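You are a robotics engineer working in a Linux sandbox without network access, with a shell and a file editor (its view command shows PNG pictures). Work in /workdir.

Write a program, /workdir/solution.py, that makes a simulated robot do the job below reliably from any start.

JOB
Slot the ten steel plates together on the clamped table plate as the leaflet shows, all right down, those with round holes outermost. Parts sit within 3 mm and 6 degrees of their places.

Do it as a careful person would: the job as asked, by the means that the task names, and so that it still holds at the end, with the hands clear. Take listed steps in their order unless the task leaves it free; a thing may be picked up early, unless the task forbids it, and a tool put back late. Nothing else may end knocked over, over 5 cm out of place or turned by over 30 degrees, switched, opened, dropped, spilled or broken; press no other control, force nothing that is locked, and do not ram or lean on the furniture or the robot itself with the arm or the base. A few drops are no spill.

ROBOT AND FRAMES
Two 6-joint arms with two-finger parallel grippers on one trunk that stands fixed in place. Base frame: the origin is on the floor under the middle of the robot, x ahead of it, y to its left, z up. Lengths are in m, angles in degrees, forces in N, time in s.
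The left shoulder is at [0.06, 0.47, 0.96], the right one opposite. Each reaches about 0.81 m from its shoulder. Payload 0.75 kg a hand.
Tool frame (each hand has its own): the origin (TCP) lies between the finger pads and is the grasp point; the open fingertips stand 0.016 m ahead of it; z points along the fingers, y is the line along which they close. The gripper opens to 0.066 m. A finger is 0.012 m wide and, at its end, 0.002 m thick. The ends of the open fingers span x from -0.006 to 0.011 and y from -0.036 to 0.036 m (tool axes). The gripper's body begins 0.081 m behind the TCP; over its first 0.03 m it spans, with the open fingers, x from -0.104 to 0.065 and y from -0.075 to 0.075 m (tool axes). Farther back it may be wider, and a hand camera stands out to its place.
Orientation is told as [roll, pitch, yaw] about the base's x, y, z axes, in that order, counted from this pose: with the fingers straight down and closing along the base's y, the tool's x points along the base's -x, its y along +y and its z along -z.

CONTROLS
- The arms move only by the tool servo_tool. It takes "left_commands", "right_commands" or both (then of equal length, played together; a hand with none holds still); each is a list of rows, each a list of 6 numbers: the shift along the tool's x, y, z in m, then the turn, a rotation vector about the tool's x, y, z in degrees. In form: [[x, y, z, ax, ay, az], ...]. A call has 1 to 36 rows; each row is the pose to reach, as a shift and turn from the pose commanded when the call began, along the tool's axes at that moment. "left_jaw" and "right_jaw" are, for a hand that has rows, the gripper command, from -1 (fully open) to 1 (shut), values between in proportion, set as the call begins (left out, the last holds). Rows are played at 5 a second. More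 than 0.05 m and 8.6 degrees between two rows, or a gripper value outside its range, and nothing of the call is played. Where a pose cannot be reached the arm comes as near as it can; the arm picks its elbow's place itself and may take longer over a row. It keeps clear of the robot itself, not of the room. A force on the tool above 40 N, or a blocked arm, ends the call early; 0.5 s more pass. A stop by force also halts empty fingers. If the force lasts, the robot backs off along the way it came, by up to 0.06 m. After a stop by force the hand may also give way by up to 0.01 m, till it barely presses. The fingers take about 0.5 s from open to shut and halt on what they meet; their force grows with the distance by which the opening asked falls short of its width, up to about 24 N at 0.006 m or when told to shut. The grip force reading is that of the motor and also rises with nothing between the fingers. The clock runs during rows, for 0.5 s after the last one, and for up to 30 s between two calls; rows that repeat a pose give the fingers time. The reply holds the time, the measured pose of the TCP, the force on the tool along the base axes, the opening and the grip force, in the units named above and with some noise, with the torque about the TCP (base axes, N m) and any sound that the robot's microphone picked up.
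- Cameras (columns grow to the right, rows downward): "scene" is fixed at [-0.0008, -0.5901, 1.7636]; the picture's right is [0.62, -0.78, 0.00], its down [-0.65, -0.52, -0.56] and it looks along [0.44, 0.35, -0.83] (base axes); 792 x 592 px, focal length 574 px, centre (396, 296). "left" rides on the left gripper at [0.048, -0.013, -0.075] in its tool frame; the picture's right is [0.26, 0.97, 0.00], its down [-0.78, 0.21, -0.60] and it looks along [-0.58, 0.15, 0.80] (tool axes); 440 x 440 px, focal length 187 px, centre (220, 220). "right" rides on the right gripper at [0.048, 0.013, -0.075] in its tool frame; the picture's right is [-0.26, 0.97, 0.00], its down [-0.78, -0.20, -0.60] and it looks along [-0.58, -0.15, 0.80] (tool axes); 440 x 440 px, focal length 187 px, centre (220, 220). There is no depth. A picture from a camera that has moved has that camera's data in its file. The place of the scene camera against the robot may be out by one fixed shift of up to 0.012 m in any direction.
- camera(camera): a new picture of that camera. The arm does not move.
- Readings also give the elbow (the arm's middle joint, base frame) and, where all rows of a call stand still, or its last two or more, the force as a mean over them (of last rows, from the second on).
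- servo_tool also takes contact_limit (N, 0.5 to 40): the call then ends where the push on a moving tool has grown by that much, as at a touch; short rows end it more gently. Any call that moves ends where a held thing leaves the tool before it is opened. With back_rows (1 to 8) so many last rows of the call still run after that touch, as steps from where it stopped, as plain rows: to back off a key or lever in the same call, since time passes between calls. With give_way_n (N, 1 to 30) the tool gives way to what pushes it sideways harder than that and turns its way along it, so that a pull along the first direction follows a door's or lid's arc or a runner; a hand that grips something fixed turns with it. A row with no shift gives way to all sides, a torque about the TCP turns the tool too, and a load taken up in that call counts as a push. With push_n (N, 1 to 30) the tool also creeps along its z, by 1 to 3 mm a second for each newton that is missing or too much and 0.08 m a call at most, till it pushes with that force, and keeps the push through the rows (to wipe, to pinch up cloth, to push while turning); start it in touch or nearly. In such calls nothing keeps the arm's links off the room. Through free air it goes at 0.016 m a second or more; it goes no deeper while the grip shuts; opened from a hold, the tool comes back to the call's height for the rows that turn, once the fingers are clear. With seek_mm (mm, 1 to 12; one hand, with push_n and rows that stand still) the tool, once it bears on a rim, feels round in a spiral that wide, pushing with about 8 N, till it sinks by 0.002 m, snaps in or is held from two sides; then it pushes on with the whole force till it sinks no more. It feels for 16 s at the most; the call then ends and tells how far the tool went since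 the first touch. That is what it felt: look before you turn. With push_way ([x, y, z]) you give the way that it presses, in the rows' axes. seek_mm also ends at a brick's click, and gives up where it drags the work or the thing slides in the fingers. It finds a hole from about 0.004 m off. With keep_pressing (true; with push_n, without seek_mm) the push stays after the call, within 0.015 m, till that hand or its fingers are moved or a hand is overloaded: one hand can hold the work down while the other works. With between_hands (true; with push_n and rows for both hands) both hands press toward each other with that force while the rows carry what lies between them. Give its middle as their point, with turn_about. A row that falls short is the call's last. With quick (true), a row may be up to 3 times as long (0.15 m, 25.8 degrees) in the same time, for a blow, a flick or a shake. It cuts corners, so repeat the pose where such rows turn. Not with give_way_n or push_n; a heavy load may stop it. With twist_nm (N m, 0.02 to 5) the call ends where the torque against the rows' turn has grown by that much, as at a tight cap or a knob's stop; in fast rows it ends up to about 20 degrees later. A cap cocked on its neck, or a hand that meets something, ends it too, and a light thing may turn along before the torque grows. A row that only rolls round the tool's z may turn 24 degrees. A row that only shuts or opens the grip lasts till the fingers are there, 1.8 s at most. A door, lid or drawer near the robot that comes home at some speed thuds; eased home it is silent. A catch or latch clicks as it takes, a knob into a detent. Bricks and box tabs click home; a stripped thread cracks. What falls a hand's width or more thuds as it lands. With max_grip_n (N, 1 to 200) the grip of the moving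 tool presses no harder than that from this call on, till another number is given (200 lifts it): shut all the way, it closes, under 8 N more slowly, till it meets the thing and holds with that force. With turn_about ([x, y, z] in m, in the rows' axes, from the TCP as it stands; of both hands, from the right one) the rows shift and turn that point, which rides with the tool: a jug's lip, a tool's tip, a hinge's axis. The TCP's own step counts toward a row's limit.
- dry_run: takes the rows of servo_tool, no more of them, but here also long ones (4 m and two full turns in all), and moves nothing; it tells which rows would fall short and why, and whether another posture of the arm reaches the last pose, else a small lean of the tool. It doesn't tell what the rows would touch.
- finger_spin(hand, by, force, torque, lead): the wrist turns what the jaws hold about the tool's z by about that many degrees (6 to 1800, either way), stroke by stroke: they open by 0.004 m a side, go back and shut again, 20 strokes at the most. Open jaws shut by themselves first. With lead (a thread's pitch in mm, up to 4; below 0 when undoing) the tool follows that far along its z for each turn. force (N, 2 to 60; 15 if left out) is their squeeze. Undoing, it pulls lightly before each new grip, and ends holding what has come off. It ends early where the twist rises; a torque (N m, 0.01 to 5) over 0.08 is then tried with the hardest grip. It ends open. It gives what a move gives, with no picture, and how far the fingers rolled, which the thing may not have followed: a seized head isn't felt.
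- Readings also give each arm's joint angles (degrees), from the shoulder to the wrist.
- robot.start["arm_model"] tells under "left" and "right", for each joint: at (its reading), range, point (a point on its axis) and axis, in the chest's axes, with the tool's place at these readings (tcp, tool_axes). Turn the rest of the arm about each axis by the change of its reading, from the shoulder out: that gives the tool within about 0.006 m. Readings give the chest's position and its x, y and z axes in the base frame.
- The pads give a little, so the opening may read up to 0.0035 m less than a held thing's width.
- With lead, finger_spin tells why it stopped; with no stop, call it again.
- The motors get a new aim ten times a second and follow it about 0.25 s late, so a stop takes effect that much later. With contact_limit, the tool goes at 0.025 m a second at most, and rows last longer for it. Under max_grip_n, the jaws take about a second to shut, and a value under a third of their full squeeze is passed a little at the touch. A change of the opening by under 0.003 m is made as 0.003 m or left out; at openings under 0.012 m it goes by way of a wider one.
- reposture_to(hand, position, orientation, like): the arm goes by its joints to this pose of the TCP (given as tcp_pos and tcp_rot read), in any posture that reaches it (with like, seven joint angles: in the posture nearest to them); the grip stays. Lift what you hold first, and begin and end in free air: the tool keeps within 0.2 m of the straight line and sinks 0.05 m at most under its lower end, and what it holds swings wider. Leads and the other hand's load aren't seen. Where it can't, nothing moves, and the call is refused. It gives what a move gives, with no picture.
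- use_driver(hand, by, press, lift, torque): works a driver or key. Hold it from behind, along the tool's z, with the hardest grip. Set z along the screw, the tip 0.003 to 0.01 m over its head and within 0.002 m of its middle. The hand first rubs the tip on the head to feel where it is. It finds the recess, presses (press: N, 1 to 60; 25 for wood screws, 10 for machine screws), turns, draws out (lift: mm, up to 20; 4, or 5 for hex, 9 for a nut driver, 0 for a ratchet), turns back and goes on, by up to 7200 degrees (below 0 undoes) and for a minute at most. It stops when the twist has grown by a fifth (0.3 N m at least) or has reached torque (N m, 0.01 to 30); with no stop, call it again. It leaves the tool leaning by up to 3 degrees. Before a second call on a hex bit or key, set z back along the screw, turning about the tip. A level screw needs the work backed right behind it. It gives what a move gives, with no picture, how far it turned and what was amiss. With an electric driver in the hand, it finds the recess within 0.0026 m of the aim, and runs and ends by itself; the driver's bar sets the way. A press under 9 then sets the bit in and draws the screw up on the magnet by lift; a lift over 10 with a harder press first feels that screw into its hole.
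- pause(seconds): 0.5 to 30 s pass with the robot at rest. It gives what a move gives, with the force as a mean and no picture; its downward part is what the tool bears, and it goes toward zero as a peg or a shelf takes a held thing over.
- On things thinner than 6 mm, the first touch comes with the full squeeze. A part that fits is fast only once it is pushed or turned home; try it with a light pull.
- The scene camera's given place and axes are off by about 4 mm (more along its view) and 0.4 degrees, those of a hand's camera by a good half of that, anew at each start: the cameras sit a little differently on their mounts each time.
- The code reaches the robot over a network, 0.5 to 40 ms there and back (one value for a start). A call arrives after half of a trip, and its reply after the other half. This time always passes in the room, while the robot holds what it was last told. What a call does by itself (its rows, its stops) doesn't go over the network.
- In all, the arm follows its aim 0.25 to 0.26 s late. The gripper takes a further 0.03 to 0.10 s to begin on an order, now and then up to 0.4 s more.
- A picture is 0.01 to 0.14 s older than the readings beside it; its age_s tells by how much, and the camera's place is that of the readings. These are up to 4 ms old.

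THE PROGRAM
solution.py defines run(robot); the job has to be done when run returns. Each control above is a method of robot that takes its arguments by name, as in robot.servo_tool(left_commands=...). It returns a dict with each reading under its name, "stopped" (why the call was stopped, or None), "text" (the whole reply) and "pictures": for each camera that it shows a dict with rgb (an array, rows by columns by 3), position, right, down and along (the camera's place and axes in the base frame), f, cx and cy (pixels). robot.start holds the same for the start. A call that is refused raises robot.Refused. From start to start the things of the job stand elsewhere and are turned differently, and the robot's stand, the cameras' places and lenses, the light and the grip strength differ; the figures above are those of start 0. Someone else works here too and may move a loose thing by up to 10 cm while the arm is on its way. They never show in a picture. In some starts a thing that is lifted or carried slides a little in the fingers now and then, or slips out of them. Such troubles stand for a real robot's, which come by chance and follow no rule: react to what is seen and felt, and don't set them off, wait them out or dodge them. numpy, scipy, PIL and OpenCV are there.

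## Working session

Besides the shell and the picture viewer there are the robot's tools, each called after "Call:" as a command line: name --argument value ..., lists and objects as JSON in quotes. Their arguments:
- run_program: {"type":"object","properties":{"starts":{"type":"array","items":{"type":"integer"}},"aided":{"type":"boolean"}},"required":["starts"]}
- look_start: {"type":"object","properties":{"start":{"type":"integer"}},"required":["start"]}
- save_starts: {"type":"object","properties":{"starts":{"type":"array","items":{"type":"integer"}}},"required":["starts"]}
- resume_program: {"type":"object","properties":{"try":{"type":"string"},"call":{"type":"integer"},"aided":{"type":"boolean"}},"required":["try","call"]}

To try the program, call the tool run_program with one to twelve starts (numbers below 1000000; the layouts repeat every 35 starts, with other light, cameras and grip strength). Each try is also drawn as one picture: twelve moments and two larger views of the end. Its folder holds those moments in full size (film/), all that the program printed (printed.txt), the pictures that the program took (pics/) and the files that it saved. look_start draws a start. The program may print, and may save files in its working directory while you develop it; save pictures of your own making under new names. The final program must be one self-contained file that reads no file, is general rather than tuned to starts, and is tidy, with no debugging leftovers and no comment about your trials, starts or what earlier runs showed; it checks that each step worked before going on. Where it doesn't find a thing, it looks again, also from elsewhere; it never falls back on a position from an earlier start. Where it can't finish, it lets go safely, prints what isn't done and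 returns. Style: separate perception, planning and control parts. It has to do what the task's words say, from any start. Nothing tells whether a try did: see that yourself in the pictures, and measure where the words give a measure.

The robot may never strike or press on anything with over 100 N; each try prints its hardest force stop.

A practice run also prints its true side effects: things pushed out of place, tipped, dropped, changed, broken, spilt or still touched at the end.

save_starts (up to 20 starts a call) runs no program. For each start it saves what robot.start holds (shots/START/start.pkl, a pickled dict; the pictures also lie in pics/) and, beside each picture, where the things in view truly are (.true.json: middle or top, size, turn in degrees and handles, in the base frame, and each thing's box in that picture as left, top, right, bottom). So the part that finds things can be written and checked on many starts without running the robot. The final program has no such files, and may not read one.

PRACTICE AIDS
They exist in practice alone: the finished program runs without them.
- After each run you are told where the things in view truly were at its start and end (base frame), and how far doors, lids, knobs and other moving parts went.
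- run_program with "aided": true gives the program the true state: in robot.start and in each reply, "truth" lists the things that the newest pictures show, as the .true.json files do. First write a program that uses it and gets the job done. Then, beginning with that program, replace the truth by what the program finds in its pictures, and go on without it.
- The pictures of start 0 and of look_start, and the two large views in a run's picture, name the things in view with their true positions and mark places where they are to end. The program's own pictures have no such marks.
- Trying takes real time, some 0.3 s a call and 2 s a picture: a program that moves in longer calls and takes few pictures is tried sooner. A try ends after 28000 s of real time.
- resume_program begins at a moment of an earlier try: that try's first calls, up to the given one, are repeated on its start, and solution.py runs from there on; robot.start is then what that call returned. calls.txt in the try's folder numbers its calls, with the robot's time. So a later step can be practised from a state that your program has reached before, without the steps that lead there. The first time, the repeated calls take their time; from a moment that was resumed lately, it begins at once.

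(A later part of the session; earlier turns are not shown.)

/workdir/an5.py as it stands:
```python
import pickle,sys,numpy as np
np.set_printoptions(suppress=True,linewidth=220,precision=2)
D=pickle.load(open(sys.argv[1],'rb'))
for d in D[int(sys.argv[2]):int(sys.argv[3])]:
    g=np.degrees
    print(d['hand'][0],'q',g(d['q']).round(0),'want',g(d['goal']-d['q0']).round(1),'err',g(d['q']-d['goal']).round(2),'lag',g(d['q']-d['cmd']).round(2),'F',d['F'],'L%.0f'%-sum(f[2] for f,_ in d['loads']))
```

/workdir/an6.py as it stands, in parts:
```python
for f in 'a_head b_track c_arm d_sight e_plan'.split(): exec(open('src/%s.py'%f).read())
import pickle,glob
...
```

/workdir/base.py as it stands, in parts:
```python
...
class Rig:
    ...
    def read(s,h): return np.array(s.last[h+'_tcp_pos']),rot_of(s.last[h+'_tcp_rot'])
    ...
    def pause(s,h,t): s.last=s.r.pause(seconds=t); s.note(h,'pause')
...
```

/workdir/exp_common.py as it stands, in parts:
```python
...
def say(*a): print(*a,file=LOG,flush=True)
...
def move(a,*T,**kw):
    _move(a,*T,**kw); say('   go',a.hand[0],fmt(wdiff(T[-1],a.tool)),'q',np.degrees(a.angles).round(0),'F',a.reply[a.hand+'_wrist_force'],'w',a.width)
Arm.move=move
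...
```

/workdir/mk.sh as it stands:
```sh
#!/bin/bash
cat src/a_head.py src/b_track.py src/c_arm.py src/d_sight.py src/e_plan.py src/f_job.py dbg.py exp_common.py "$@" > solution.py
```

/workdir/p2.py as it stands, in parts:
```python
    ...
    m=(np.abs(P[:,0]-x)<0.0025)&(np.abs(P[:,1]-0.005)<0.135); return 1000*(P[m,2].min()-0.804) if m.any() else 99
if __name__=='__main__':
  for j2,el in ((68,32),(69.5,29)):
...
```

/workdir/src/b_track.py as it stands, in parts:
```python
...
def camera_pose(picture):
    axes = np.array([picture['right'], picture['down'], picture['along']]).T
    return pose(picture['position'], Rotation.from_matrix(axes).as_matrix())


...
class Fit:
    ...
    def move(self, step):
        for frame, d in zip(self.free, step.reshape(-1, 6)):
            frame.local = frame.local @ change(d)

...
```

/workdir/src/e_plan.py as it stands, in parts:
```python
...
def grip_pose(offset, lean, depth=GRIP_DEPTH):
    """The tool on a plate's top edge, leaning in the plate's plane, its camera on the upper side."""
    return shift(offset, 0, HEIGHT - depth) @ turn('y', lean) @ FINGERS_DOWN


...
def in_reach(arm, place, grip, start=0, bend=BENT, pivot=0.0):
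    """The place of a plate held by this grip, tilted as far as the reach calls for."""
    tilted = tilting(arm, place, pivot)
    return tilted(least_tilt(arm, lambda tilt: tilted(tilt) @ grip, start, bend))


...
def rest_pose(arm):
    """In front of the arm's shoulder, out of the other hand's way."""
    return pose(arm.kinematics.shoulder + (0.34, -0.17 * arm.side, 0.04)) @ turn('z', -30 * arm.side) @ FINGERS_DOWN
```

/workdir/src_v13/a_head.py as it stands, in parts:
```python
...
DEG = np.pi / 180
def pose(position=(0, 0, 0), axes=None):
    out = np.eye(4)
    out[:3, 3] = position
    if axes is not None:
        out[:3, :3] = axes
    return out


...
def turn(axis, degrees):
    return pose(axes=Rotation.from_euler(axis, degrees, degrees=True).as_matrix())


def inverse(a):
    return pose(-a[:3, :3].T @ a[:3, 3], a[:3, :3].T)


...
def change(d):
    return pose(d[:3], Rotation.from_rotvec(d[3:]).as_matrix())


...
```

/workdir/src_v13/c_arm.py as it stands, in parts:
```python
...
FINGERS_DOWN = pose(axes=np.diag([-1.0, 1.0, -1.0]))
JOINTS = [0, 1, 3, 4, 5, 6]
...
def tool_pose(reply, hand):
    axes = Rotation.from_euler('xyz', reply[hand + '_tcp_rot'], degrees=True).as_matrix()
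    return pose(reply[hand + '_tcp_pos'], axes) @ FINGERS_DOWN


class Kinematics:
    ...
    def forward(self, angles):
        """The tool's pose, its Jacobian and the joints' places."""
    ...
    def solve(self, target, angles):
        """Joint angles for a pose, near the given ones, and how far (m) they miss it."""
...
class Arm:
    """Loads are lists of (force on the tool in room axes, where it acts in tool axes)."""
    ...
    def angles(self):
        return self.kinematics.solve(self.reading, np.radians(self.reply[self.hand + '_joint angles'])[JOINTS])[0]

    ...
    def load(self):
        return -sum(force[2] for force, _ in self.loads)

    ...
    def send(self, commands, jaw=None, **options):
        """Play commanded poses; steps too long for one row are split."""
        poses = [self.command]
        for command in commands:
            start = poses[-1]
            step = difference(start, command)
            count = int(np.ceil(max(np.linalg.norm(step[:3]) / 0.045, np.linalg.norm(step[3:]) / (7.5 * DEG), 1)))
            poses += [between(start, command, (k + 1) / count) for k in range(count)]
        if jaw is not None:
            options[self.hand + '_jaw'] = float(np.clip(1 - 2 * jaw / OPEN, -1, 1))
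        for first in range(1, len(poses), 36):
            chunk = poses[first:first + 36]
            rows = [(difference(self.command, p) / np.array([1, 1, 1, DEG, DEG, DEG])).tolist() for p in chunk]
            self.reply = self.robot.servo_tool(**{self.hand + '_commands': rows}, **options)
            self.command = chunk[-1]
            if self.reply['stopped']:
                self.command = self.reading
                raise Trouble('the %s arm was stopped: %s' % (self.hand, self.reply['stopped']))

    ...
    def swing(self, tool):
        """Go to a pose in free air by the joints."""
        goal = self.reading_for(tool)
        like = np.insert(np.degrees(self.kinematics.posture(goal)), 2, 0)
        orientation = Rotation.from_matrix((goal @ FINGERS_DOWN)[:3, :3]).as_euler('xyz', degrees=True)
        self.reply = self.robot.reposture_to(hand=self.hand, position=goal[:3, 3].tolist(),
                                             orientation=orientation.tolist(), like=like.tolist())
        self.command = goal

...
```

Call:
run_program --starts '[4,10,11,12]' --aided true

```text
start 4: the program ran to its end; ended at 172 s after 127 calls; force stops 0; side effects: none; picture: runs/015_start4/film.png
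truly, at the start (base frame, m): long holed plate middle [0.606, 0.31, 0.77], turned -90.0 degrees; long plain rib middle [0.502, 0.31, 0.77], turned -90.0 degrees; long plain rib middle [0.658, 0.31, 0.77], turned -90.0 degrees; long holed plate middle [0.554, 0.31, 0.77], turned -90.0 degrees; short holed plate middle [0.58, -0.277, 0.773], turned 0.0 degrees; short plain rib middle [0.58, -0.185, 0.773], turned 0.0 degrees; short plain rib middle [0.58, -0.231, 0.773], turned 0.0 degrees; short plain rib middle [0.58, -0.323, 0.773], turned 0.0 degrees; short plain rib middle [0.58, -0.415, 0.773], turned 0.0 degrees; short holed plate middle [0.58, -0.369, 0.773], turned 0.0 degrees
truly, at the end (base frame, m): long holed plate middle [0.655, 0.006, 0.776], turned -90.0 degrees; long plain rib middle [0.502, 0.31, 0.77], turned -90.0 degrees; long plain rib middle [0.605, 0.006, 0.776], turned -90.0 degrees; long holed plate middle [0.554, 0.31, 0.77], turned -90.0 degrees; short holed plate middle [0.58, -0.277, 0.773], turned 0.0 degrees; short plain rib middle [0.58, -0.185, 0.773], turned 0.0 degrees; short plain rib middle [0.58, -0.231, 0.773], turned 0.0 degrees; short plain rib middle [0.58, -0.323, 0.773], turned 0.0 degrees; short plain rib middle [0.58, -0.415, 0.773], turned 0.0 degrees; short holed plate middle [0.58, -0.369, 0.773], turned 0.0 degrees; green tray middle [0.6, -0.625, 0.757], turned -90.0 degrees

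start 10: the program ran to its end; ended at 120 s after 88 calls; force stops 0; side effects: none; picture: runs/015_start10/film.png
truly, at the start (base frame, m): long holed plate middle [0.606, 0.31, 0.77], turned -90.0 degrees; long plain rib middle [0.502, 0.31, 0.77], turned -90.0 degrees; long plain rib middle [0.658, 0.31, 0.77], turned -90.0 degrees; long holed plate middle [0.554, 0.31, 0.77], turned -90.0 degrees; short holed plate middle [0.58, -0.277, 0.773], turned 0.0 degrees; short plain rib middle [0.58, -0.185, 0.773], turned 0.0 degrees; short plain rib middle [0.58, -0.231, 0.773], turned 0.0 degrees; short plain rib middle [0.58, -0.323, 0.773], turned 0.0 degrees; short plain rib middle [0.58, -0.415, 0.773], turned 0.0 degrees; short holed plate middle [0.58, -0.369, 0.773], turned 0.0 degrees; green tray middle [0.6, -0.625, 0.757], turned -90.0 degrees
truly, at the end (base frame, m): long holed plate middle [0.696, 0.091, 0.754], turned -86.0 degrees; long plain rib middle [0.502, 0.31, 0.77], turned -90.0 degrees; long plain rib middle [0.605, 0.005, 0.776], turned -90.0 degrees; long holed plate middle [0.554, 0.31, 0.77], turned -90.0 degrees; short holed plate middle [0.58, -0.277, 0.773], turned 0.0 degrees; short plain rib middle [0.58, -0.185, 0.773], turned 0.0 degrees; short plain rib middle [0.58, -0.231, 0.773], turned 0.0 degrees; short plain rib middle [0.58, -0.323, 0.773], turned 0.0 degrees; short plain rib middle [0.58, -0.415, 0.773], turned 0.0 degrees; short holed plate middle [0.58, -0.369, 0.773], turned 0.0 degrees; table top leaflet middle [0.82, 0.02, 0.873], turned -86.0 degrees
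Trouble('a long plate got away from the fingers')

start 11: the program ran to its end; ended at 121 s after 86 calls; force stops 0; side effects: none; picture: runs/015_start11/film.png
truly, at the start (base frame, m): long holed plate middle [0.606, 0.31, 0.77], turned -90.0 degrees; long plain rib middle [0.502, 0.31, 0.77], turned -90.0 degrees; long plain rib middle [0.658, 0.31, 0.77], turned -90.0 degrees; long holed plate middle [0.554, 0.31, 0.77], turned -90.0 degrees; short holed plate middle [0.58, -0.277, 0.773], turned 0.0 degrees; short plain rib middle [0.58, -0.185, 0.773], turned 0.0 degrees; short plain rib middle [0.58, -0.231, 0.773], turned 0.0 degrees; short plain rib middle [0.58, -0.323, 0.773], turned 0.0 degrees; short plain rib middle [0.58, -0.415, 0.773], turned 0.0 degrees; short holed plate middle [0.58, -0.369, 0.773], turned 0.0 degrees
truly, at the end (base frame, m): long holed plate middle [0.655, 0.075, 0.782], turned -89.0 degrees; long plain rib middle [0.502, 0.31, 0.77], turned -90.0 degrees; long plain rib middle [0.605, 0.005, 0.776], turned -90.0 degrees; long holed plate middle [0.554, 0.31, 0.77], turned -90.0 degrees; short holed plate middle [0.58, -0.277, 0.773], turned 0.0 degrees; short plain rib middle [0.58, -0.185, 0.773], turned 0.0 degrees; short plain rib middle [0.58, -0.231, 0.773], turned 0.0 degrees; short plain rib middle [0.58, -0.323, 0.773], turned 0.0 degrees; short plain rib middle [0.58, -0.415, 0.773], turned 0.0 degrees; short holed plate middle [0.58, -0.369, 0.773], turned 0.0 degrees; table top leaflet middle [0.845, -0.014, 0.873], turned -89.0 degrees
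Trouble('the left hand did not get hold of the plate')

start 12: the program ran to its end; ended at 151 s after 103 calls; force stops 0; side effects: none; picture: runs/015_start12/film.png
truly, at the start (base frame, m): long holed plate middle [0.606, 0.31, 0.77], turned -90.0 degrees; long plain rib middle [0.502, 0.31, 0.77], turned -90.0 degrees; long plain rib middle [0.658, 0.31, 0.77], turned -90.0 degrees; long holed plate middle [0.554, 0.31, 0.77], turned -90.0 degrees; short holed plate middle [0.58, -0.277, 0.773], turned 0.0 degrees; short plain rib middle [0.58, -0.185, 0.773], turned 0.0 degrees; short plain rib middle [0.58, -0.231, 0.773], turned 0.0 degrees; short plain rib middle [0.58, -0.323, 0.773], turned 0.0 degrees; short plain rib middle [0.58, -0.415, 0.773], turned 0.0 degrees; short holed plate middle [0.58, -0.369, 0.773], turned 0.0 degrees
truly, at the end (base frame, m): long holed plate middle [0.655, 0.005, 0.776], turned -90.0 degrees; long plain rib middle [0.502, 0.31, 0.77], turned -90.0 degrees; long plain rib middle [0.605, 0.006, 0.776], turned -90.0 degrees; long holed plate middle [0.554, 0.31, 0.77], turned -90.0 degrees; short holed plate middle [0.58, -0.277, 0.773], turned 0.0 degrees; short plain rib middle [0.58, -0.185, 0.773], turned 0.0 degrees; short plain rib middle [0.58, -0.231, 0.773], turned 0.0 degrees; short plain rib middle [0.58, -0.323, 0.773], turned 0.0 degrees; short plain rib middle [0.58, -0.415, 0.773], turned 0.0 degrees; short holed plate middle [0.58, -0.369, 0.773], turned 0.0 degrees
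```

```bash
cd /workdir; for s in 10 11 12; do echo "--- $s"; awk '/shift_grip/{n++} /slide_home/{exit} n>=1' runs/015_start$s/log.txt | cut -c1-165; done;  echo "--- 4"; awk '/shift_grip/{n++} /slide_home/{exit} n>=1' runs/015_start4/log.txt | grep -v "^#" | cut -c1-165
```

```text
--- 10
> shift_grip
#11  l surprise [ 0.1  0.2  0.6  0.1  0.1 -0.1] sup 0.66 r surprise [-0.2  0.3  0.1 -0.   0.   0. ] sup 0.64
      plate moved [ 0.3 -0.  -0.3 -0.1 -0.7 -0.1] sup [0.68 0.56] off [ 70.3  -1.2   6.3 -16.   -0.4   0.2] tabs [[-1.1, -0.4], [-0.7, 0.3]] t 2.9
> let_go
   go l [ 3.8 -0.8  8.5 -0.3 -0.9 -0. ] q [ 27.  67.  32.  24.  51. 108.] F [-10.0, 5.4, -2.2] w 0.0129
     nudge [ 4.1 -1.1  8.  -0.3 -1.  -0. ] F [15.4, -7.4, -1.9]
     nudge [ 2.2 -1.6  3.3 -0.7 -0.5  0.2] F [-3.0, 1.5, -0.8]
     nudge [ 1.2 -1.8  3.3 -0.3 -0.3  0.2] F [20.0, -9.9, -0.4]
     nudge [ 0.2 -1.6  3.4 -0.2 -0.2  0.2] F [15.0, -7.1, -0.2]
#12  l surprise [-0.8  0.  -0.6 -0.1 -0.   0.1] sup 0.58 r surprise [-0.1 -0.  -0.1  0.  -0.   0. ] sup 0.65
      plate moved [-0.1 -3.  -0.6  1.6 -0.2  0.4] sup [0.59 0.46] off [70.3 -4.9  6.1 -7.4 -0.2  0.7] tabs [[-4.3, -0.2], [-3.1, 0.1]] t 2.5
   go l [ 3.7 -0.8  9.9 -0.3 -1.2 -0.3] q [ 19.  66.  33.  29.  63. 103.] F [4.4, -2.8, -1.5] w 0.0129
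     nudge [ 0.9  0.6  4.7 -0.1 -0.4  0. ] F [0.4, -0.5, -1.3]
     nudge [-0.   0.3  4.7 -0.1 -0.  -0.1] F [-9.9, 2.4, -2.2]
     nudge [ 3.7 -0.8 10.8 -0.5 -0.8  0.3] F [10.4, -2.7, -1.3]
     nudge [ 3.7 -0.6 10.6 -0.4 -0.8  0.3] F [15.1, -4.5, -0.1]
#13  l surprise [-0.3 -0.3 -0.2  0.1  0.1 -0.1] sup 0.72 r surprise [ 0.2  0.  -0.   0.   0.1  0. ] sup 0.63
      plate moved [ 7.5 -6.2 -0.   8.5  0.2 -0.6] sup [0.38 0.13] off [ 77.8 -10.8   7.2  -0.5   0.2   0. ] tabs [[-8.9, 1.4], [-8.9, 1.0]] t 2.4
run / run2 / g / shift_grip Trouble('a long plate got away from the fingers')
--- 11
> shift_grip
#11  l surprise [ 0.1 -1.7 -0.3 -0.3  0.6 -0.2] sup 0.54 r surprise [ 0.   0.4  0.1 -0.1  0.1 -0.1] sup 0.66
      plate moved [-0.  -0.2 -1.4 -0.5 -0.9 -0.1] sup [0.63 0.67] off [ 69.9   0.6   5.2 -19.8  -0.4   0.2] tabs [[0.2, -1.4], [0.6, -0.9]] t 2.6
> let_go
   go l [ 4.6 -0.7  9.9 -0.5 -0.8 -0. ] q [ 27.  59.  47.  26.  39. 108.] F [-7.7, 3.7, -1.9] w 0.0128
     nudge [ 3.8 -2.3  9.7 -0.4 -0.9 -0.1] F [4.0, -1.8, -1.0]
     nudge [ 2.7 -1.5  4.6 -0.3 -0.8 -0. ] F [13.1, -6.1, -2.0]
     nudge [ 2.3 -1.7  4.5 -0.4 -0.6 -0. ] F [5.7, -2.0, -2.3]
     nudge [-0.7 -0.7  0.5 -0.1  0.1 -0.1] F [11.7, -6.0, -2.1]
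#12  l surprise [ 1.  -0.3 -1.   0.4  0.5  0.2] sup 0.50 r surprise [ 0.2  0.1 -0.1 -0.   0.1 -0. ] sup 0.67
      plate moved [-0.2  0.7 -1.4  9.2 -0.2  0.3] sup [0.69 0.58] off [69.8 -0.2  4.8  0.2 -0.1  0.5] tabs [[1.4, -1.4], [2.3, -1.1]] t 2.4
   go l [ 4.3 -1.2  8.9 -0.2 -1.  -0.2] q [ 18.  59.  46.  34.  55. 103.] F [11.4, -3.8, -1.8] w 0.0128
     nudge [ 3.6 -1.5  8.9 -0.5 -0.8 -0.2] F [9.9, -4.5, -0.9]
     nudge [ 3.9 -0.6  8.1 -0.2 -0.6  0.1] F [5.8, -2.2, -0.5]
     nudge [ 2.3 -0.1  5.5 -0.1 -0.3  0.2] F [11.1, -3.2, -0.4]
     nudge [ 1.1  0.4  2.9  0.1 -0.1  0.3] F [11.6, -4.1, -0.5]
#13  l surprise [-0.  -0.1 -0.8 -0.3 -0.  -0.3] sup 0.56 r surprise [ 0.1  0.2  0.  -0.   0.  -0.1] sup 0.66
      plate moved [ 0.1 -3.  -2.1  7.9 -0.1  0. ] sup [0.7  0.49] off [69.9 -2.5  4.7 -1.1 -0.1  0.5] tabs [[-1.0, -1.4], [-0.1, -1.3]] t 2.6
   go l [ 5.7 -1.8 17.6 -0.6 -1.1  0. ] q [18. 59. 44. 33. 57. 94.] F [5.5, -0.6, -0.8] w 0.0128
run / run2 / g / shift_grip / close_on Trouble('the left hand did not get hold of the plate')
--- 12
> shift_grip
#11  l surprise [ 0.1 -0.2  0.4  0.1  0.1 -0.1] sup 0.70 r surprise [-0.2  0.   0.2 -0.  -0.   0. ] sup 0.74
      plate moved [ 0.2 -0.  -0.3 -0.1 -0.4 -0.1] sup [0.7  0.65] off [ 70.    0.2   5.9 -17.1  -0.2  -0.2] tabs [[0.6, -0.6], [0.2, -0.2]] t 2.6
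> let_go
   go l [ 1.3 -0.9  3.6 -0.2 -0.4 -0.1] q [ 25.  67.  32.  27.  52. 109.] F [9.6, -4.4, -2.9] w 0.013
     nudge [ 0.5  0.2 -1.1  0.  -0.2  0. ] F [-0.3, -0.2, -2.9]
#12  l surprise [ 0.1 -0.8  0.3 -0.  -0.  -0. ] sup 0.65 r surprise [ 0.2  0.  -0.1 -0.   0.  -0. ] sup 0.75
      plate moved [ 0.1 -2.9  1.6  0.2 -0.1  0.4] sup [0.59 0.5 ] off [70.2 -3.3  8.2 -8.8 -0.   0.2] tabs [[-2.4, 2.0], [-2.0, 2.0]] t 2.5
   go l [ 0.5  0.7 -2.8  0.3 -0.   0. ] q [ 17.  68.  32.  32.  65. 105.] F [-7.9, 1.8, -4.0] w 0.013
     nudge [ 0.2  0.5 -2.3 -0.   0.1  0. ] F [-2.5, 0.9, -3.4]
#13  l surprise [ 0.6  0.4  0.   0.2 -0.   0. ] sup 0.67 r surprise [-0. -0. -0.  0. -0.  0.] sup 0.75
      plate moved [-0.   2.4 -0.2  8.7 -0.2 -0. ] sup [0.53 0.65] off [70.1 -1.   5.7 -0.3 -0.2  0.2] tabs [[0.8, -0.5], [1.2, -0.1]] t 2.4
   go l [ 2.   0.   5.9 -0.1 -0.9 -0.1] q [17. 68. 29. 32. 68. 96.] F [5.0, -1.0, -4.4] w 0.013
#14  l surprise [ 0.1 -0.3 -0.1  0.1  0.1  0. ] sup 0.67 r surprise [ 0.  0. -0.  0. -0.  0.] sup 0.75
      plate moved [-0.2  0.6 -0.4  0.3  0.  -0.2] sup [0.62 0.7 ] off [69.9 -3.2  5.9 -8.4 -0.2 -0.4] tabs [[-1.8, -0.5], [-2.5, -0.1]] t 2.4
--- 4
> shift_grip
      plate moved [ 0.3 -0.1 -0.  -0.1 -0.2  0.2] sup [0.62 0.48] off [ 70.9   0.3   6.1 -18.5  -0.3   0.5] tabs [[-0.2, -0.4], [0.7, 0.0]] t 2.6
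> let_go
   go l [ 0.3 -1.4  3.3  0.  -0.1 -0.3] q [ 29.  66.  35.  18.  50. 113.] F [-4.9, 2.6, -2.2] w 0.013
     nudge [ 2.1 -1.8  4.4 -0.3 -0.6  0. ] F [8.0, -4.4, -3.0]
     nudge [ 0.3 -0.7 -0.2 -0.1 -0.   0.1] F [17.5, -9.4, -2.9]
      plate moved [-0.4 -1.3 -0.5 -0.5 -0.2  0.5] sup [0.73 0.57] off [70.5 -2.1  5.9 -9.5 -0.2  1. ] tabs [[-2.1, -0.5], [-0.3, -0.2]] t 2.5
   go l [ 0.5 -0.3  1.3 -0.1 -0.2 -0.1] q [ 20.  66.  34.  26.  63. 109.] F [4.0, -1.8, -3.8] w 0.013
      plate moved [ 0.5  0.3 -0.7  8.8 -0.3  0. ] sup [0.71 0.54] off [71.  -2.   5.5 -0.2 -0.3  1.1] tabs [[-1.0, -0.7], [0.9, -0.3]] t 2.4
   go l [ 1.9 -0.4  9.1 -0.  -0.8 -0.2] q [ 20.  66.  32.  25.  66. 100.] F [-4.5, 1.5, -4.5] w 0.013
      plate moved [ 1.   4.2 -1.   5.2 -0.5 -0. ] sup [0.7  0.59] off [71.1 -1.8  5.5 -3.6 -0.3  0.8] tabs [[-0.9, -0.9], [0.6, -0.4]] t 2.6
```

```bash
cd /workdir; python3 an5.py runs/015_start11/data.pkl 0 999 | tail -12; echo; python3 an5.py runs/015_start10/data.pkl 0 999 | tail -6; python3 - <<'E'
import pickle,numpy as np
np.set_printoptions(suppress=True,linewidth=220,precision=2)
for s in (11,10):
    D=pickle.load(open('/workdir/runs/015_start%d/data.pkl'%s,'rb'))
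    print(np.degrees(D[-1]['bias']))
    for d in D[-3:]: print(len(d['path']),d['way'],np.degrees(d['q0']),np.degrees(d['cmd']))
E
```

```text
l q [ 2. 48. 65. 36. 68. 80.] want [-32.9 -10.5  32.3  16.5  13.6 -34.7] err [ 0.13 -0.38  1.6   0.08 -1.06 -0.49] lag [ 0.27 -0.03  1.49 -0.03 -0.95 -0.45] F [2.6, -1.3, 3.3] L0
l q [ 2. 49. 65. 36. 66. 79.] want [-0.1  1.7 -0.2  0.1 -1.9 -0.8] err [-0.03  0.01  0.08  0.03 -0.02 -0.1 ] lag [ 0.13  0.22  1.33 -0.04 -0.08 -0.23] F [-11.0, 0.5, 2.4] L0
l q [ 2. 51. 66. 36. 64. 78.] want [ 0.   1.9  0.3  0.6 -1.9 -1.5] err [-0.13  0.17  0.27  0.01  0.06 -0.1 ] lag [ 0.01  0.39  0.34 -0.05 -0.01 -0.23] F [1.0, 0.4, 2.5] L0
l q [ 2. 49. 64. 35. 68. 80.] want [-0.  -3.2 -0.5 -1.   2.9  2.3] err [-0.03  0.4  -1.05 -0.29  0.67  0.27] lag [-0.01  3.62  0.53 -0.63  0.09  0.09] F [1.5, 0.7, -8.7] L4
l q [ 2. 44. 61. 34. 74. 84.] want [ 0.  -4.9 -2.1 -0.9  5.9  4.1] err [-0.03  0.04 -0.73 -0.13  0.31 -0.02] lag [-0.2   3.26  0.89 -0.49 -0.2  -0.19] F [15.6, -0.2, -5.5] L4
l q [ 26.  57.  38.  26.  55. 104.] want [ 23.9  14.  -24.1  -7.7 -17.9  19.3] err [ 0.15 -0.4   0.56 -0.1  -0.6  -0.09] lag [-0.02  0.51  2.22 -0.4  -0.67 -0.34] F [-17.8, 8.2, -4.1] L4
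l q [26. 60. 47. 32. 43. 95.] want [ -0.1   1.8   9.6   6.1 -12.9  -9.8] err [ 0.01  0.37 -0.44 -0.31  0.21  0.9 ] lag [ 0.18  1.13 -0.03 -0.75  0.74  0.66] F [0.5, -0.3, 0.4] L4
l q [26. 60. 49. 34. 42. 93.] want [-0.1  0.   1.7  1.4 -0.4 -1.6] err [-0.01  0.04  0.18  0.23 -0.52 -0.08] lag [ 0.17  1.65  0.43 -0.33  0.06 -0.13] F [3.8, -0.6, -3.9] L4
l q [26. 60. 50. 35. 40. 91.] want [ 0.2  0.   1.8  1.  -2.5 -1.8] err [-0.1   0.    0.23  0.34 -0.1  -0.24] lag [-0.22  0.94  0.32  0.33 -0.11 -0.29] F [12.1, -4.3, 4.6] L-0
l q [ 27.  59.  47.  26.  39. 108.] want [ 0.9  0.  -2.4 -7.6 -1.3 15.7] err [-0.16 -0.21 -1.12  0.04  0.41 -0.02] lag [-0.28  2.08  0.27  0.12  0.44 -0.24] F [-7.7, 3.7, -1.9] L0
l q [ 18.  59.  46.  34.  55. 103.] want [-9.1  0.  -1.3  7.3 15.6 -4.9] err [ 0.02 -0.31 -0.93 -0.23  0.12 -0.01] lag [ 0.19  1.93  0.41 -0.29 -0.39 -0.06] F [11.4, -3.8, -1.8] L0
l q [18. 59. 44. 33. 57. 94.] want [ 0.1  0.  -1.4 -0.6  1.6 -9.2] err [-0.03 -0.23 -1.52 -0.16  0.79  0.51] lag [-0.16  2.01 -0.16 -0.17  0.28  0.46] F [5.5, -0.6, -0.8] L0

l q [27. 59. 36. 24. 57. 99.] want [ 23.6  13.4 -23.7  -7.5 -19.   17.7] err [ 0.11  0.07 -0.24 -0.32  0.15  0.23] lag [-0.04  1.01  1.08 -0.55  0.19  0.04] F [-20.9, 10.8, -4.7] L4
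l q [26. 67. 31. 30. 56. 95.] want [-1.5  8.7 -5.1  5.9  0.3 -3.5] err [-0.02 -0.34  0.62  0.42 -0.59 -0.46] lag [ 0.11  0.64  1.83 -0.45 -0.55 -0.2 ] F [-21.4, 9.8, -0.4] L4
l q [26. 67. 33. 31. 54. 94.] want [ 0.   0.   2.4  0.9 -2.3 -1.5] err [-0.07 -0.02 -0.86 -0.15  0.41  0.4 ] lag [ 0.08  1.63 -0.45 -0.87  0.92  0.5 ] F [7.0, -2.8, -2.4] L4
l q [26. 67. 35. 32. 52. 92.] want [ 0.1  0.   1.5  0.4 -1.7 -0.9] err [-0.05  0.01  0.23  0.43 -0.54 -0.48] lag [-0.16  0.99  0.26  0.2  -0.26 -0.21] F [16.3, -7.1, 4.7] L-0
l q [ 27.  67.  32.  24.  51. 108.] want [ 1.3  0.  -2.2 -8.3 -1.1 15.4] err [-0.07 -0.1  -1.19 -0.12  0.32  0.02] lag [-0.18  2.39 -0.21 -0.21  0.64 -0.02] F [-10.0, 5.4, -2.2] L0
l q [ 19.  66.  33.  29.  63. 103.] want [-8.4  0.  -0.4  5.7 12.5 -4.4] err [-0.04 -0.51 -0.67  0.07  0.07 -0.49] lag [ 0.08  1.94  0.25 -0.19 -0.28 -0.22] F [4.4, -2.8, -1.5] L0
[[ 0.01 -0.16  0.08  0.26 -0.36 -0.07]
 [ 0.04 -0.34  0.6  -0.11 -0.31 -0.2 ]]
9 [ 1.  0. -1. -1. -1.  1.] [26.14 59.49 50.55 33.8  40.17 92.11] [ 27.13  57.21  46.75  26.15  38.85 108.03]
21 [-1.  0. -1.  1.  1. -1.] [ 27.06  59.41  48.25  26.45  38.93 107.65] [ 17.82  57.17  45.62  33.8   55.02 102.75]
12 [ 1.  0. -1. -1.  1. -1.] [ 17.97  59.16  46.9   33.53  54.53 103.07] [18.24 56.92 44.18 32.9  56.66 93.87]
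[[ 0.02 -0.2   0.02  0.07 -0.2   0.11]
 [-0.   -0.14  0.19 -0.14 -0.01  0.12]]
4 [ 1.  0.  1.  1. -1. -1.] [25.73 67.09 33.61 31.02 54.26 93.69] [25.93 66.11 35.07 31.66 52.28 92.51]
9 [ 1.  0. -1. -1. -1.  1.] [25.8  67.08 35.85 32.   51.98 92.18] [ 27.17  64.59  32.65  23.8   50.52 107.67]
21 [-1.  0. -1.  1.  1. -1.] [ 27.2   66.77  33.67  23.67  50.7  107.91] [ 18.7   64.32  32.34  29.6   63.59 103.25]
```

```bash
cd /workdir; cat > an7.py <<'E'
for f in 'a_head b_track c_arm'.split(): exec(open('src/%s.py'%f).read())
import pickle,sys
np.set_printoptions(suppress=True,linewidth=220,precision=2)
def series(path,hand='left'):
    start,calls=pickle.load(open(path,'rb'))
    class Rb: pass
    r=Rb(); r.start=start; a=Arm(r,hand); cmd=a.reading; out=[]
    for i,(name,kw,rep) in enumerate(calls):
        if name=='reposture_to' and kw['hand']==hand:
            cmd=pose(kw['position'],Rotation.from_euler('xyz',kw['orientation'],degrees=True).as_matrix())@FINGERS_DOWN; rows=[cmd]
        elif name=='servo_tool' and hand+'_commands' in kw:
            rows=[cmd@change(np.array(x)*[1,1,1,DEG,DEG,DEG]) for x in kw[hand+'_commands']]; cmd=rows[-1]
        elif name=='camera' and hand+'_tcp_pos' in rep and kw['camera']==hand: rows=[]
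        else: continue
        a.reply=rep; q=a.angles; qc=a.kinematics.solve(cmd,q)[0]
        out.append(dict(i=i,name=name,n=len(rows),t=rep['time_s'],q=np.degrees(q),qc=np.degrees(qc),F=rep[hand+'_wrist_force'],raw=np.array(rep[hand+'_joint angles'])[JOINTS],rows=[np.degrees(a.kinematics.solve(x,q)[0]) for x in rows],w=rep[hand+'_width']))
    return out
if __name__=='__main__':
    o=series(sys.argv[1])
    for p,d in list(zip(o,o[1:]))[int(sys.argv[2]):int(sys.argv[3]) or None]:
        print(d['i'],d['name'][:3],'%2d'%d['n'],'dcmd',(d['qc']-p['qc'])[:5],'dq',(d['q']-p['q'])[:5],'lag',(d['q']-d['qc'])[:5],d['F'])
E
python3 an7.py runs/015_start10/replay.pkl -22 0; echo;  python3 an7.py runs/015_start11/replay.pkl -18 0
```

```text
54 ser  7 dcmd [-0.   -6.17 -1.17 -0.47  3.38] dq [-0.04 -2.7  -0.87 -1.21  3.27] lag [-0.    3.81  0.65 -0.59 -0.1 ] [-1.2, -1.4, -9.6]
55 ser  7 dcmd [ 0.2  -4.8  -2.73 -1.23  5.97] dq [ 0.05 -4.9  -2.52 -1.21  5.96] lag [-0.15  3.71  0.85 -0.56 -0.12] [-1.4, 0.1, -9.2]
56 ser 13 dcmd [ 23.59  16.13 -24.14  -7.81 -19.19] dq [ 23.7   13.43 -23.91  -7.79 -18.89] lag [-0.04  1.01  1.08 -0.55  0.19] [-20.9, 10.8, -4.7]
61 ser 11 dcmd [-1.65  8.7  -5.22  6.19  0.43] dq [-1.5   8.33 -4.48  6.29 -0.31] lag [ 0.11  0.64  1.83 -0.45 -0.55] [-21.4, 9.8, -0.4]
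64 ser  7 dcmd [ 0.   -1.01  3.85  1.19 -3.36] dq [-0.04 -0.02  1.58  0.77 -1.88] lag [ 0.08  1.63 -0.45 -0.87  0.92] [7.0, -2.8, -2.4]
65 ser  2 dcmd [ 0.07 -0.    0.41  0.16 -0.4 ] dq [-0.02  0.21  0.74  0.65 -0.61] lag [-0.02  1.84 -0.11 -0.38  0.72] [9.5, -4.6, -2.4]
66 ser  2 dcmd [ 0.07 -0.   -0.28 -0.4   0.4 ] dq [ 0.02 -0.06  0.79 -0.1  -0.42] lag [-0.07  1.78  0.95 -0.08 -0.1 ] [12.0, -5.4, -3.6]
67 ser  2 dcmd [ 0.06 -0.   -0.4  -0.4   0.4 ] dq [ 0.    0.05 -0.27 -0.82  0.5 ] lag [-0.13  1.84  1.08 -0.5   0.  ] [-14.6, 7.7, -3.2]
68 ser  2 dcmd [ 0.05 -0.   -0.4   0.36  0.4 ] dq [ 0.02 -0.13 -0.64  0.46  0.53] lag [-0.17  1.71  0.84 -0.4   0.13] [-5.4, 2.8, -3.2]
69 ser  2 dcmd [ 0.05 -0.01  0.14 -0.05 -0.33] dq [ 0.02 -0.03 -0.03 -0.   -0.11] lag [-0.2   1.68  0.68 -0.35  0.35] [-19.5, 8.0, -1.9]
70 ser  7 dcmd [ 0.    0.7   2.13  0.29 -1.63] dq [ 0.04  0.01  1.71  0.84 -2.24] lag [-0.16  0.99  0.26  0.2  -0.26] [16.3, -7.1, 4.7]
73 ser  5 dcmd [ 0. -0.  0.  0. -0.] dq [ 0.02 -0.02  0.52  0.14 -0.04] lag [-0.13  0.97  0.78  0.34 -0.3 ] [9.4, -4.4, 0.7]
74 ser 12 dcmd [ 1.23 -1.52 -2.41 -7.86 -1.76] dq [ 1.18 -0.1  -3.4  -8.41 -0.82] lag [-0.18  2.39 -0.21 -0.21  0.64] [-10.0, 5.4, -2.2]
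75 ser  2 dcmd [ 0.07 -0.    0.4   0.12 -0.32] dq [ 0.03  0.04  0.06 -0.01 -0.25] lag [-0.22  2.43 -0.54 -0.34  0.71] [15.4, -7.4, -1.9]
76 ser  2 dcmd [ 0.04 -0.    0.4   0.13 -0.07] dq [ 0.01  0.03  0.85  0.71 -0.55] lag [-0.26  2.47 -0.09  0.24  0.22] [-3.0, 1.5, -0.8]
77 ser  2 dcmd [ 0.04 -0.    0.27 -0.4   0.4 ] dq [ 0.14 -0.04 -0.09 -0.57  0.33] lag [-0.15  2.43 -0.45  0.07  0.15] [20.0, -9.9, -0.4]
78 ser  2 dcmd [-0.11 -0.    0.37 -0.01  0.15] dq [ 0.03 -0.24  0.4  -0.06  0.02] lag [-0.01  2.19 -0.42  0.02  0.02] [15.0, -7.1, -0.2]
81 ser 24 dcmd [-8.51 -0.26 -1.75  5.96 12.91] dq [-8.42 -0.51 -1.08  5.75 12.61] lag [ 0.08  1.94  0.25 -0.19 -0.28] [4.4, -2.8, -1.5]
82 ser  2 dcmd [ 0.04 -0.    0.4  -0.07 -0.07] dq [-0.   -0.16  1.14 -0.07 -0.24] lag [ 0.03  1.78  0.99 -0.19 -0.45] [0.4, -0.5, -1.3]
83 ser  2 dcmd [ 0.05 -0.   -0.4   0.    0.17] dq [ 0.01  0.15 -0.34  0.03  0.5 ] lag [-0.    1.93  1.05 -0.16 -0.13] [-9.9, 2.4, -2.2]
84 ser  2 dcmd [ 0.04 -0.01 -0.12 -0.03 -0.33] dq [-0.03 -0.06 -0.83  0.12 -0.15] lag [-0.07  1.87  0.35 -0.02  0.05] [10.4, -2.7, -1.3]
85 ser  2 dcmd [ 0.07 -0.    0.41 -0.14 -0.17] dq [ 0.01  0.02 -0.04 -0.11  0.03] lag [-0.13  1.9  -0.1   0.01  0.26] [15.1, -4.5, -0.1]

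62 ser  7 dcmd [-0.14 -0.48  1.37  1.23 -0.19] dq [-0.16  0.04  1.84  1.65 -0.88] lag [ 0.17  1.65  0.43 -0.33  0.06] [3.8, -0.6, -3.9]
63 ser  2 dcmd [ 0.   -0.   -0.28 -0.25  0.4 ] dq [ 0.01  0.02 -0.07 -0.17  0.04] lag [ 0.18  1.67  0.64 -0.25 -0.3 ] [3.4, -2.6, -3.0]
64 ser  2 dcmd [-0.01 -0.   -0.24 -0.09  0.4 ] dq [ 0.01  0.06 -0.1  -0.11  0.63] lag [ 0.2   1.73  0.79 -0.28 -0.07] [-7.5, 2.3, -2.6]
65 ser  2 dcmd [-0.03 -0.   -0.28 -0.01  0.11] dq [-0.02 -0.17 -0.32 -0.19  0.32] lag [ 0.21  1.57  0.74 -0.45  0.15] [-14.9, 6.8, -2.1]
66 ser  7 dcmd [ 0.49  0.63  2.5   0.6  -2.33] dq [ 0.05  0.    2.07  1.38 -2.59] lag [-0.22  0.94  0.32  0.33 -0.11] [12.1, -4.3, 4.6]
69 ser  5 dcmd [-0. -0.  0.  0. -0.] dq [ 0.24 -0.02  0.25 -0.78 -0.11] lag [ 0.02  0.92  0.58 -0.46 -0.23] [-7.3, 3.5, 1.5]
70 ser 12 dcmd [ 1.01 -1.37 -3.23 -8.11 -1.54] dq [ 0.71 -0.21 -3.53 -7.53 -0.88] lag [-0.28  2.08  0.27  0.12  0.44] [-7.7, 3.7, -1.9]
71 ser  2 dcmd [ 0.16 -0.    0.4  -0.04 -0.4 ] dq [ 0.21  0.02 -0.01 -0.27 -0.12] lag [-0.22  2.1  -0.14 -0.11  0.72] [4.0, -1.8, -1.0]
72 ser  2 dcmd [-0.06 -0.    0.4   0.23 -0.29] dq [-0.01  0.1   0.76  0.31 -0.69] lag [-0.18  2.2   0.22 -0.03  0.32] [13.1, -6.1, -2.0]
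73 ser  2 dcmd [-0.05 -0.    0.37 -0.08  0.4 ] dq [-0.01  0.01 -0.01  0.17  0.13] lag [-0.14  2.21 -0.17  0.21  0.05] [5.7, -2.0, -2.3]
74 ser  2 dcmd [-0.04 -0.    0.39 -0.24  0.27] dq [ 0.01 -0.01  0.5  -0.02  0.33] lag [-0.09  2.21 -0.06  0.43  0.11] [11.7, -6.0, -2.1]
77 ser 24 dcmd [-9.33 -0.03 -2.7   7.77 16.2 ] dq [-9.04 -0.31 -2.23  7.05 15.7 ] lag [ 0.19  1.93  0.41 -0.29 -0.39] [11.4, -3.8, -1.8]
78 ser  2 dcmd [-0.02 -0.    0.4   0.23 -0.12] dq [-0.06 -0.02  0.13  0.47  0.12] lag [ 0.15  1.91  0.14 -0.05 -0.16] [9.9, -4.5, -0.9]
79 ser  2 dcmd [ 0.04 -0.    0.4  -0.24 -0.23] dq [-0.    0.11 -0.2  -0.46  0.12] lag [ 0.11  2.03 -0.47 -0.27  0.2 ] [5.8, -2.2, -0.5]
80 ser  2 dcmd [ 0.04 -0.    0.4   0.22 -0.35] dq [ 0.01 -0.11  0.67  0.09 -0.28] lag [ 0.07  1.92 -0.2  -0.39  0.27] [11.1, -3.2, -0.4]
81 ser  2 dcmd [ 0.03 -0.    0.32  0.13 -0.07] dq [ 0.01  0.07  0.28 -0.08 -0.06] lag [ 0.05  1.99 -0.24 -0.6   0.28] [11.6, -4.1, -0.5]
84 ser 15 dcmd [ 0.31 -0.25 -2.96 -1.23  2.41] dq [ 0.11 -0.23 -2.89 -0.8   2.42] lag [-0.16  2.01 -0.16 -0.17  0.28] [5.5, -0.6, -0.8]
85 ser  5 dcmd [-0.  0. -0. -0.  0.] dq [ 0.02 -0.08 -0.21 -0.2   0.32] lag [-0.14  1.92 -0.37 -0.36  0.6 ] [-11.5, 3.2, -0.7]
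```

```bash
cd /workdir; python3 - <<'E'
import pickle,numpy as np
np.set_printoptions(suppress=True,linewidth=220,precision=2)
start,calls=pickle.load(open('runs/015_start10/replay.pkl','rb'))
for i in list(range(61,88)):
    n,kw,r=calls[i]
    print(i,n[:3],kw.get('camera',''),r['time_s'],r['left_joint angles'],r['left_tcp_pos'],r['left_wrist_force'],r['left_moment'])
print(start['arm_model']['left'].keys()); print(calls[66][1])
E
```

```text
61 ser  87.9 [25.8, 67.0, 0.0, 31.6, 30.1, 56.1, 95.2] [0.6405, 0.0977, 0.819] [-21.4, 9.8, -0.4] [0.1, -0.26, 0.14]Traceback (most recent call last):
  File "<stdin>", line 6, in <module>
KeyError: 'time_s'
```

```bash
cd /workdir; python3 - <<'E'
import pickle,numpy as np
np.set_printoptions(suppress=True,linewidth=220,precision=2)
start,calls=pickle.load(open('runs/015_start10/replay.pkl','rb'))
print(calls[62][2].keys(), calls[62][2]['pictures']['left'].keys())
for i in list(range(61,86)):
    n,kw,r=calls[i]
    if n=='camera': print(i,kw['camera'],r['pictures'][kw['camera']]['position']); continue
    print(i,n[:3],r['time_s'],r['left_joint angles'],r['left_tcp_pos'],r['left_wrist_force'],r['left_moment'])
print(start['arm_model']['left'].keys()); print(calls[66][1])
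E
```

```text
dict_keys(['stopped', 'taken', 'pictures']) dict_keys(['position', 'right', 'down', 'along', 'f', 'cx', 'cy', 'age_s', 'rgb'])
61 ser 87.9 [25.8, 67.0, 0.0, 31.6, 30.1, 56.1, 95.2] [0.6405, 0.0977, 0.819] [-21.4, 9.8, -0.4] [0.1, -0.26, 0.14]
62 left [0.63 0.1  0.91]
63 right [ 0.49 -0.04  0.89]
64 ser 91.7 [25.7, 67.1, 0.0, 32.9, 30.8, 54.5, 94.2] [0.6411, 0.0979, 0.8121] [7.0, -2.8, -2.4] [0.25, 0.23, -0.18]
65 ser 92.6 [25.7, 67.2, 0.0, 33.9, 31.5, 53.6, 93.1] [0.6397, 0.0978, 0.8063] [9.5, -4.6, -2.4] [0.25, 0.22, -0.15]
66 ser 93.6 [25.7, 67.2, 0.0, 34.6, 31.4, 53.3, 93.1] [0.6385, 0.0989, 0.8021] [12.0, -5.4, -3.6] [0.12, 0.26, -0.14]
67 ser 94.5 [25.7, 67.2, 0.0, 34.5, 30.6, 53.7, 94.1] [0.6383, 0.1006, 0.8015] [-14.6, 7.7, -3.2] [-0.07, -0.17, 0.16]
68 ser 95.5 [25.7, 67.1, 0.0, 33.6, 31.0, 54.4, 93.8] [0.6386, 0.0984, 0.8073] [-5.4, 2.8, -3.2] [0.17, -0.03, 0.03]
69 ser 96.4 [25.7, 67.1, 0.0, 33.5, 31.1, 54.4, 93.7] [0.639, 0.0981, 0.808] [-19.5, 8.0, -1.9] [0.07, -0.21, 0.14]
70 ser 98.4 [25.8, 67.1, 0.0, 35.4, 31.9, 52.0, 92.2] [0.6395, 0.0978, 0.8003] [16.3, -7.1, 4.7] [0.15, 0.18, -0.16]
71 left [0.62 0.1  0.89]
72 right [ 0.49 -0.04  0.89]
73 ser 101.9 [25.8, 67.1, 0.0, 35.9, 32.0, 52.0, 92.2] [0.6376, 0.0981, 0.7973] [9.4, -4.4, 0.7] [0.05, 0.14, -0.07]
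74 ser 104.8 [27.0, 66.9, 0.0, 32.6, 23.6, 51.1, 107.6] [0.6515, 0.0989, 0.8122] [-10.0, 5.4, -2.2] [-0.14, -0.19, 0.12]
75 ser 105.8 [27.0, 67.0, 0.0, 32.6, 23.6, 50.9, 107.6] [0.6518, 0.0986, 0.8117] [15.4, -7.4, -1.9] [0.12, 0.2, -0.14]
76 ser 106.8 [27.0, 67.0, 0.0, 33.5, 24.3, 50.3, 107.4] [0.6499, 0.0981, 0.807] [-3.0, 1.5, -0.8] [-0.07, -0.18, 0.08]
77 ser 107.7 [27.2, 66.8, 0.0, 33.6, 23.8, 50.5, 107.8] [0.6489, 0.0979, 0.807] [20.0, -9.9, -0.4] [0.06, 0.14, -0.06]
78 ser 108.7 [27.2, 66.7, 0.0, 33.8, 23.7, 50.6, 107.9] [0.6479, 0.0981, 0.8071] [15.0, -7.1, -0.2] [0.0, -0.09, 0.02]
79 left [0.64 0.1  0.9 ]
80 right [ 0.49 -0.04  0.89]
81 ser 115.8 [18.8, 66.1, 0.0, 32.9, 29.5, 63.1, 103.0] [0.6563, 0.1746, 0.8127] [4.4, -2.8, -1.5] [-0.02, -0.24, 0.11]
82 ser 116.8 [18.8, 66.1, 0.0, 33.7, 29.4, 63.1, 103.4] [0.6535, 0.176, 0.8075] [0.4, -0.5, -1.3] [0.06, -0.2, 0.09]
83 ser 117.7 [18.8, 66.1, 0.0, 33.7, 29.5, 63.4, 103.4] [0.6526, 0.1757, 0.8075] [-9.9, 2.4, -2.2] [-0.01, -0.28, 0.08]
84 ser 118.6 [18.8, 66.1, 0.0, 32.7, 29.5, 63.3, 103.8] [0.6563, 0.1746, 0.8137] [10.4, -2.7, -1.3] [0.04, 0.28, -0.19]
85 ser 119.6 [18.8, 66.1, 0.0, 32.7, 29.4, 63.3, 103.8] [0.6563, 0.1748, 0.8135] [15.1, -4.5, -0.1] [-0.01, 0.25, -0.13]
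dict_keys(['at', 'range', 'point', 'axis', 'slides', 'tcp', 'tool_axes'])
{'left_commands': [[0.0006653004256401696, 0.0002480518900054296, -0.0006739825692386736, -0.18838849886124623, -0.21821283803189348, 0.011518713606017656], [0.0006653004256401696, 0.0002480518900054296, -0.0006739825692386736, -0.18838849886124623, -0.21821283803189348, 0.011518713606017656]]}
```

```bash
cd /workdir; cat > an8.py <<'E'
for f in 'a_head b_track c_arm'.split(): exec(open('src/%s.py'%f).read())
import pickle,sys
np.set_printoptions(suppress=True,linewidth=220,precision=1)
for path in sys.argv[1:]:
    start,calls=pickle.load(open(path,'rb')); out=[]
    mount={h:inverse(tool_pose(start,h))@camera_pose(start['pictures'][h]) for h in('left','right')}
    last=start
    for i,(n,kw,r) in enumerate(calls):
        if n!='camera': last=r; continue
        h=kw['camera']
        if h=='left':
            t=camera_pose(r['pictures'][h])@inverse(mount[h]); out.append((i,(t[:3,3]-tool_pose(last,h)[:3,3])*1000))
    print(path,' '.join('%d:%s'%(i,d) for i,d in out))
E
python3 an8.py runs/015_start10/replay.pkl runs/015_start11/replay.pkl
```

```text
runs/015_start10/replay.pkl 3:[ 0.  -0.1  0.2] 7:[0.4 0.1 0.3] 9:[0.3 0.2 0.3] 17:[ 0.3 -0.1 -0. ] 21:[0.2 0.2 0.2] 36:[ 0.2 -0.1  0.3] 40:[ 0.1 -0.   0.3] 43:[ 0.3 -0.2  0.3] 49:[ 0.7  0.1 -0.1] 51:[0.2 0.2 0.1] 58:[0.1 0.2 0.4] 62:[ 0.1 -0.1 -0.1] 71:[ 0.3 -0.2  0.5] 79:[ 0.4 -0.1  0.3] 86:[ 0.3 -0.   0.1]
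runs/015_start11/replay.pkl 3:[ 0.5 -0.4 -0.1] 7:[-0.2  0.4 -0.3] 9:[-0.1  0.5 -0. ] 17:[-0.1  0.2 -0.1] 21:[ 0.1  0.5 -0.2] 34:[-0.2  0.4 -0.1] 38:[ 0.3  0.4 -0.2] 41:[-0.3  0.6 -0.2] 47:[-0.4  0.3 -0.2] 49:[ 0.   0.5 -0.1] 56:[-0.   0.3 -0.4] 60:[-0.1  0.4 -0.2] 67:[-0.2  0.2 -0.5] 75:[-0.1  0.3 -0.2] 82:[-0.2  0.5 -0.1]
```

```bash
cd /workdir; cat > exp8.py <<'E'
def run2(robot):
    L,R=Arm(robot,'left'),Arm(robot,'right'); K=L.kinematics
    L.swing(rest_pose(L))
    seat=pose((0.655,0.075,0.754+0.06))@turn('z',90)
    g=grip_pose(0.03,32)
    L.move(in_reach(L,seat,g,15,33)@g)
    def state(): return np.degrees(L.angles), np.degrees(K.solve(L.command,L.angles)[0])
    def play(ds,j=2,hold=1):
        c=K.solve(L.command,L.angles)[0]; e=np.zeros(6); e[j]=DEG
        L.send([K.forward(c+e*d)[0] for d in list(ds)+[ds[-1]]*hold]); a=state()
        L.reply=robot.pause(seconds=1.0); b=state()
        return a,b
    def show(tag,a,b,j=2): say(tag,'cmd %.2f'%a[1][j],'q %.2f -> %.2f'%(a[0][j],b[0][j]),'lag %.2f'%(b[0][j]-b[1][j]),'sh %.2f'%(b[0][1]),'w5 lag %.2f'%(b[0][4]-b[1][4]))
    for d in [0.3]*8+[-0.3]*12+[0.3]*10: show('step %.1f'%d,*play([d]))
    for size,n in ((2.5,2),(2.5,6),(2.5,16)):
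        for s in (-1,1,-1,1): show('ramp %.1f/%d'%(s*size,n),*play(list(np.linspace(0,s*size,n+1)[1:])))
    L.swing(rest_pose(L))
E
./mk.sh exp8.py
```

```text
(no output)
```

Call:
run_program --starts '[10,11]' --aided true

```text
start 10: the program ran to its end; ended at 130 s after 87 calls; force stops 0; side effects: none; picture: runs/016_start10/film.png
truly, at the start (base frame, m): long holed plate middle [0.606, 0.31, 0.77], turned -90.0 degrees; long plain rib middle [0.502, 0.31, 0.77], turned -90.0 degrees; long plain rib middle [0.658, 0.31, 0.77], turned -90.0 degrees; long holed plate middle [0.554, 0.31, 0.77], turned -90.0 degrees; short holed plate middle [0.58, -0.277, 0.773], turned 0.0 degrees; short plain rib middle [0.58, -0.185, 0.773], turned 0.0 degrees; short plain rib middle [0.58, -0.231, 0.773], turned 0.0 degrees; short plain rib middle [0.58, -0.323, 0.773], turned 0.0 degrees; short plain rib middle [0.58, -0.415, 0.773], turned 0.0 degrees; short holed plate middle [0.58, -0.369, 0.773], turned 0.0 degrees; green tray middle [0.6, -0.625, 0.757], turned -90.0 degrees
truly, at the end (base frame, m): long holed plate middle [0.606, 0.31, 0.77], turned -90.0 degrees; long plain rib middle [0.502, 0.31, 0.77], turned -90.0 degrees; long plain rib middle [0.658, 0.31, 0.77], turned -90.0 degrees; long holed plate middle [0.554, 0.31, 0.77], turned -90.0 degrees; short holed plate middle [0.58, -0.277, 0.773], turned 0.0 degrees; short plain rib middle [0.58, -0.185, 0.773], turned 0.0 degrees; short plain rib middle [0.58, -0.231, 0.773], turned 0.0 degrees; short plain rib middle [0.58, -0.323, 0.773], turned 0.0 degrees; short plain rib middle [0.58, -0.415, 0.773], turned 0.0 degrees; short holed plate middle [0.58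, -0.369, 0.773], turned 0.0 degrees; green tray middle [0.6, -0.625, 0.757], turned -90.0 degrees; red tray middle [0.48, 0.67, 0.752], turned -90.0 degrees

start 11: the program ran to its end; ended at 130 s after 87 calls; force stops 0; side effects: none; picture: runs/016_start11/film.png
truly, at the start (base frame, m): long holed plate middle [0.606, 0.31, 0.77], turned -90.0 degrees; long plain rib middle [0.502, 0.31, 0.77], turned -90.0 degrees; long plain rib middle [0.658, 0.31, 0.77], turned -90.0 degrees; long holed plate middle [0.554, 0.31, 0.77], turned -90.0 degrees; short holed plate middle [0.58, -0.277, 0.773], turned 0.0 degrees; short plain rib middle [0.58, -0.185, 0.773], turned 0.0 degrees; short plain rib middle [0.58, -0.231, 0.773], turned 0.0 degrees; short plain rib middle [0.58, -0.323, 0.773], turned 0.0 degrees; short plain rib middle [0.58, -0.415, 0.773], turned 0.0 degrees; short holed plate middle [0.58, -0.369, 0.773], turned 0.0 degrees
truly, at the end (base frame, m): long holed plate middle [0.606, 0.31, 0.77], turned -90.0 degrees; long plain rib middle [0.502, 0.31, 0.77], turned -90.0 degrees; long plain rib middle [0.658, 0.31, 0.77], turned -90.0 degrees; long holed plate middle [0.554, 0.31, 0.77], turned -90.0 degrees; short holed plate middle [0.58, -0.277, 0.773], turned 0.0 degrees; short plain rib middle [0.58, -0.185, 0.773], turned 0.0 degrees; short plain rib middle [0.58, -0.231, 0.773], turned 0.0 degrees; short plain rib middle [0.58, -0.323, 0.773], turned 0.0 degrees; short plain rib middle [0.58, -0.415, 0.773], turned 0.0 degrees; short holed plate middle [0.58, -0.369, 0.773], turned 0.0 degrees; red tray middle [0.48, 0.67, 0.752], turned -90.0 degrees
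```

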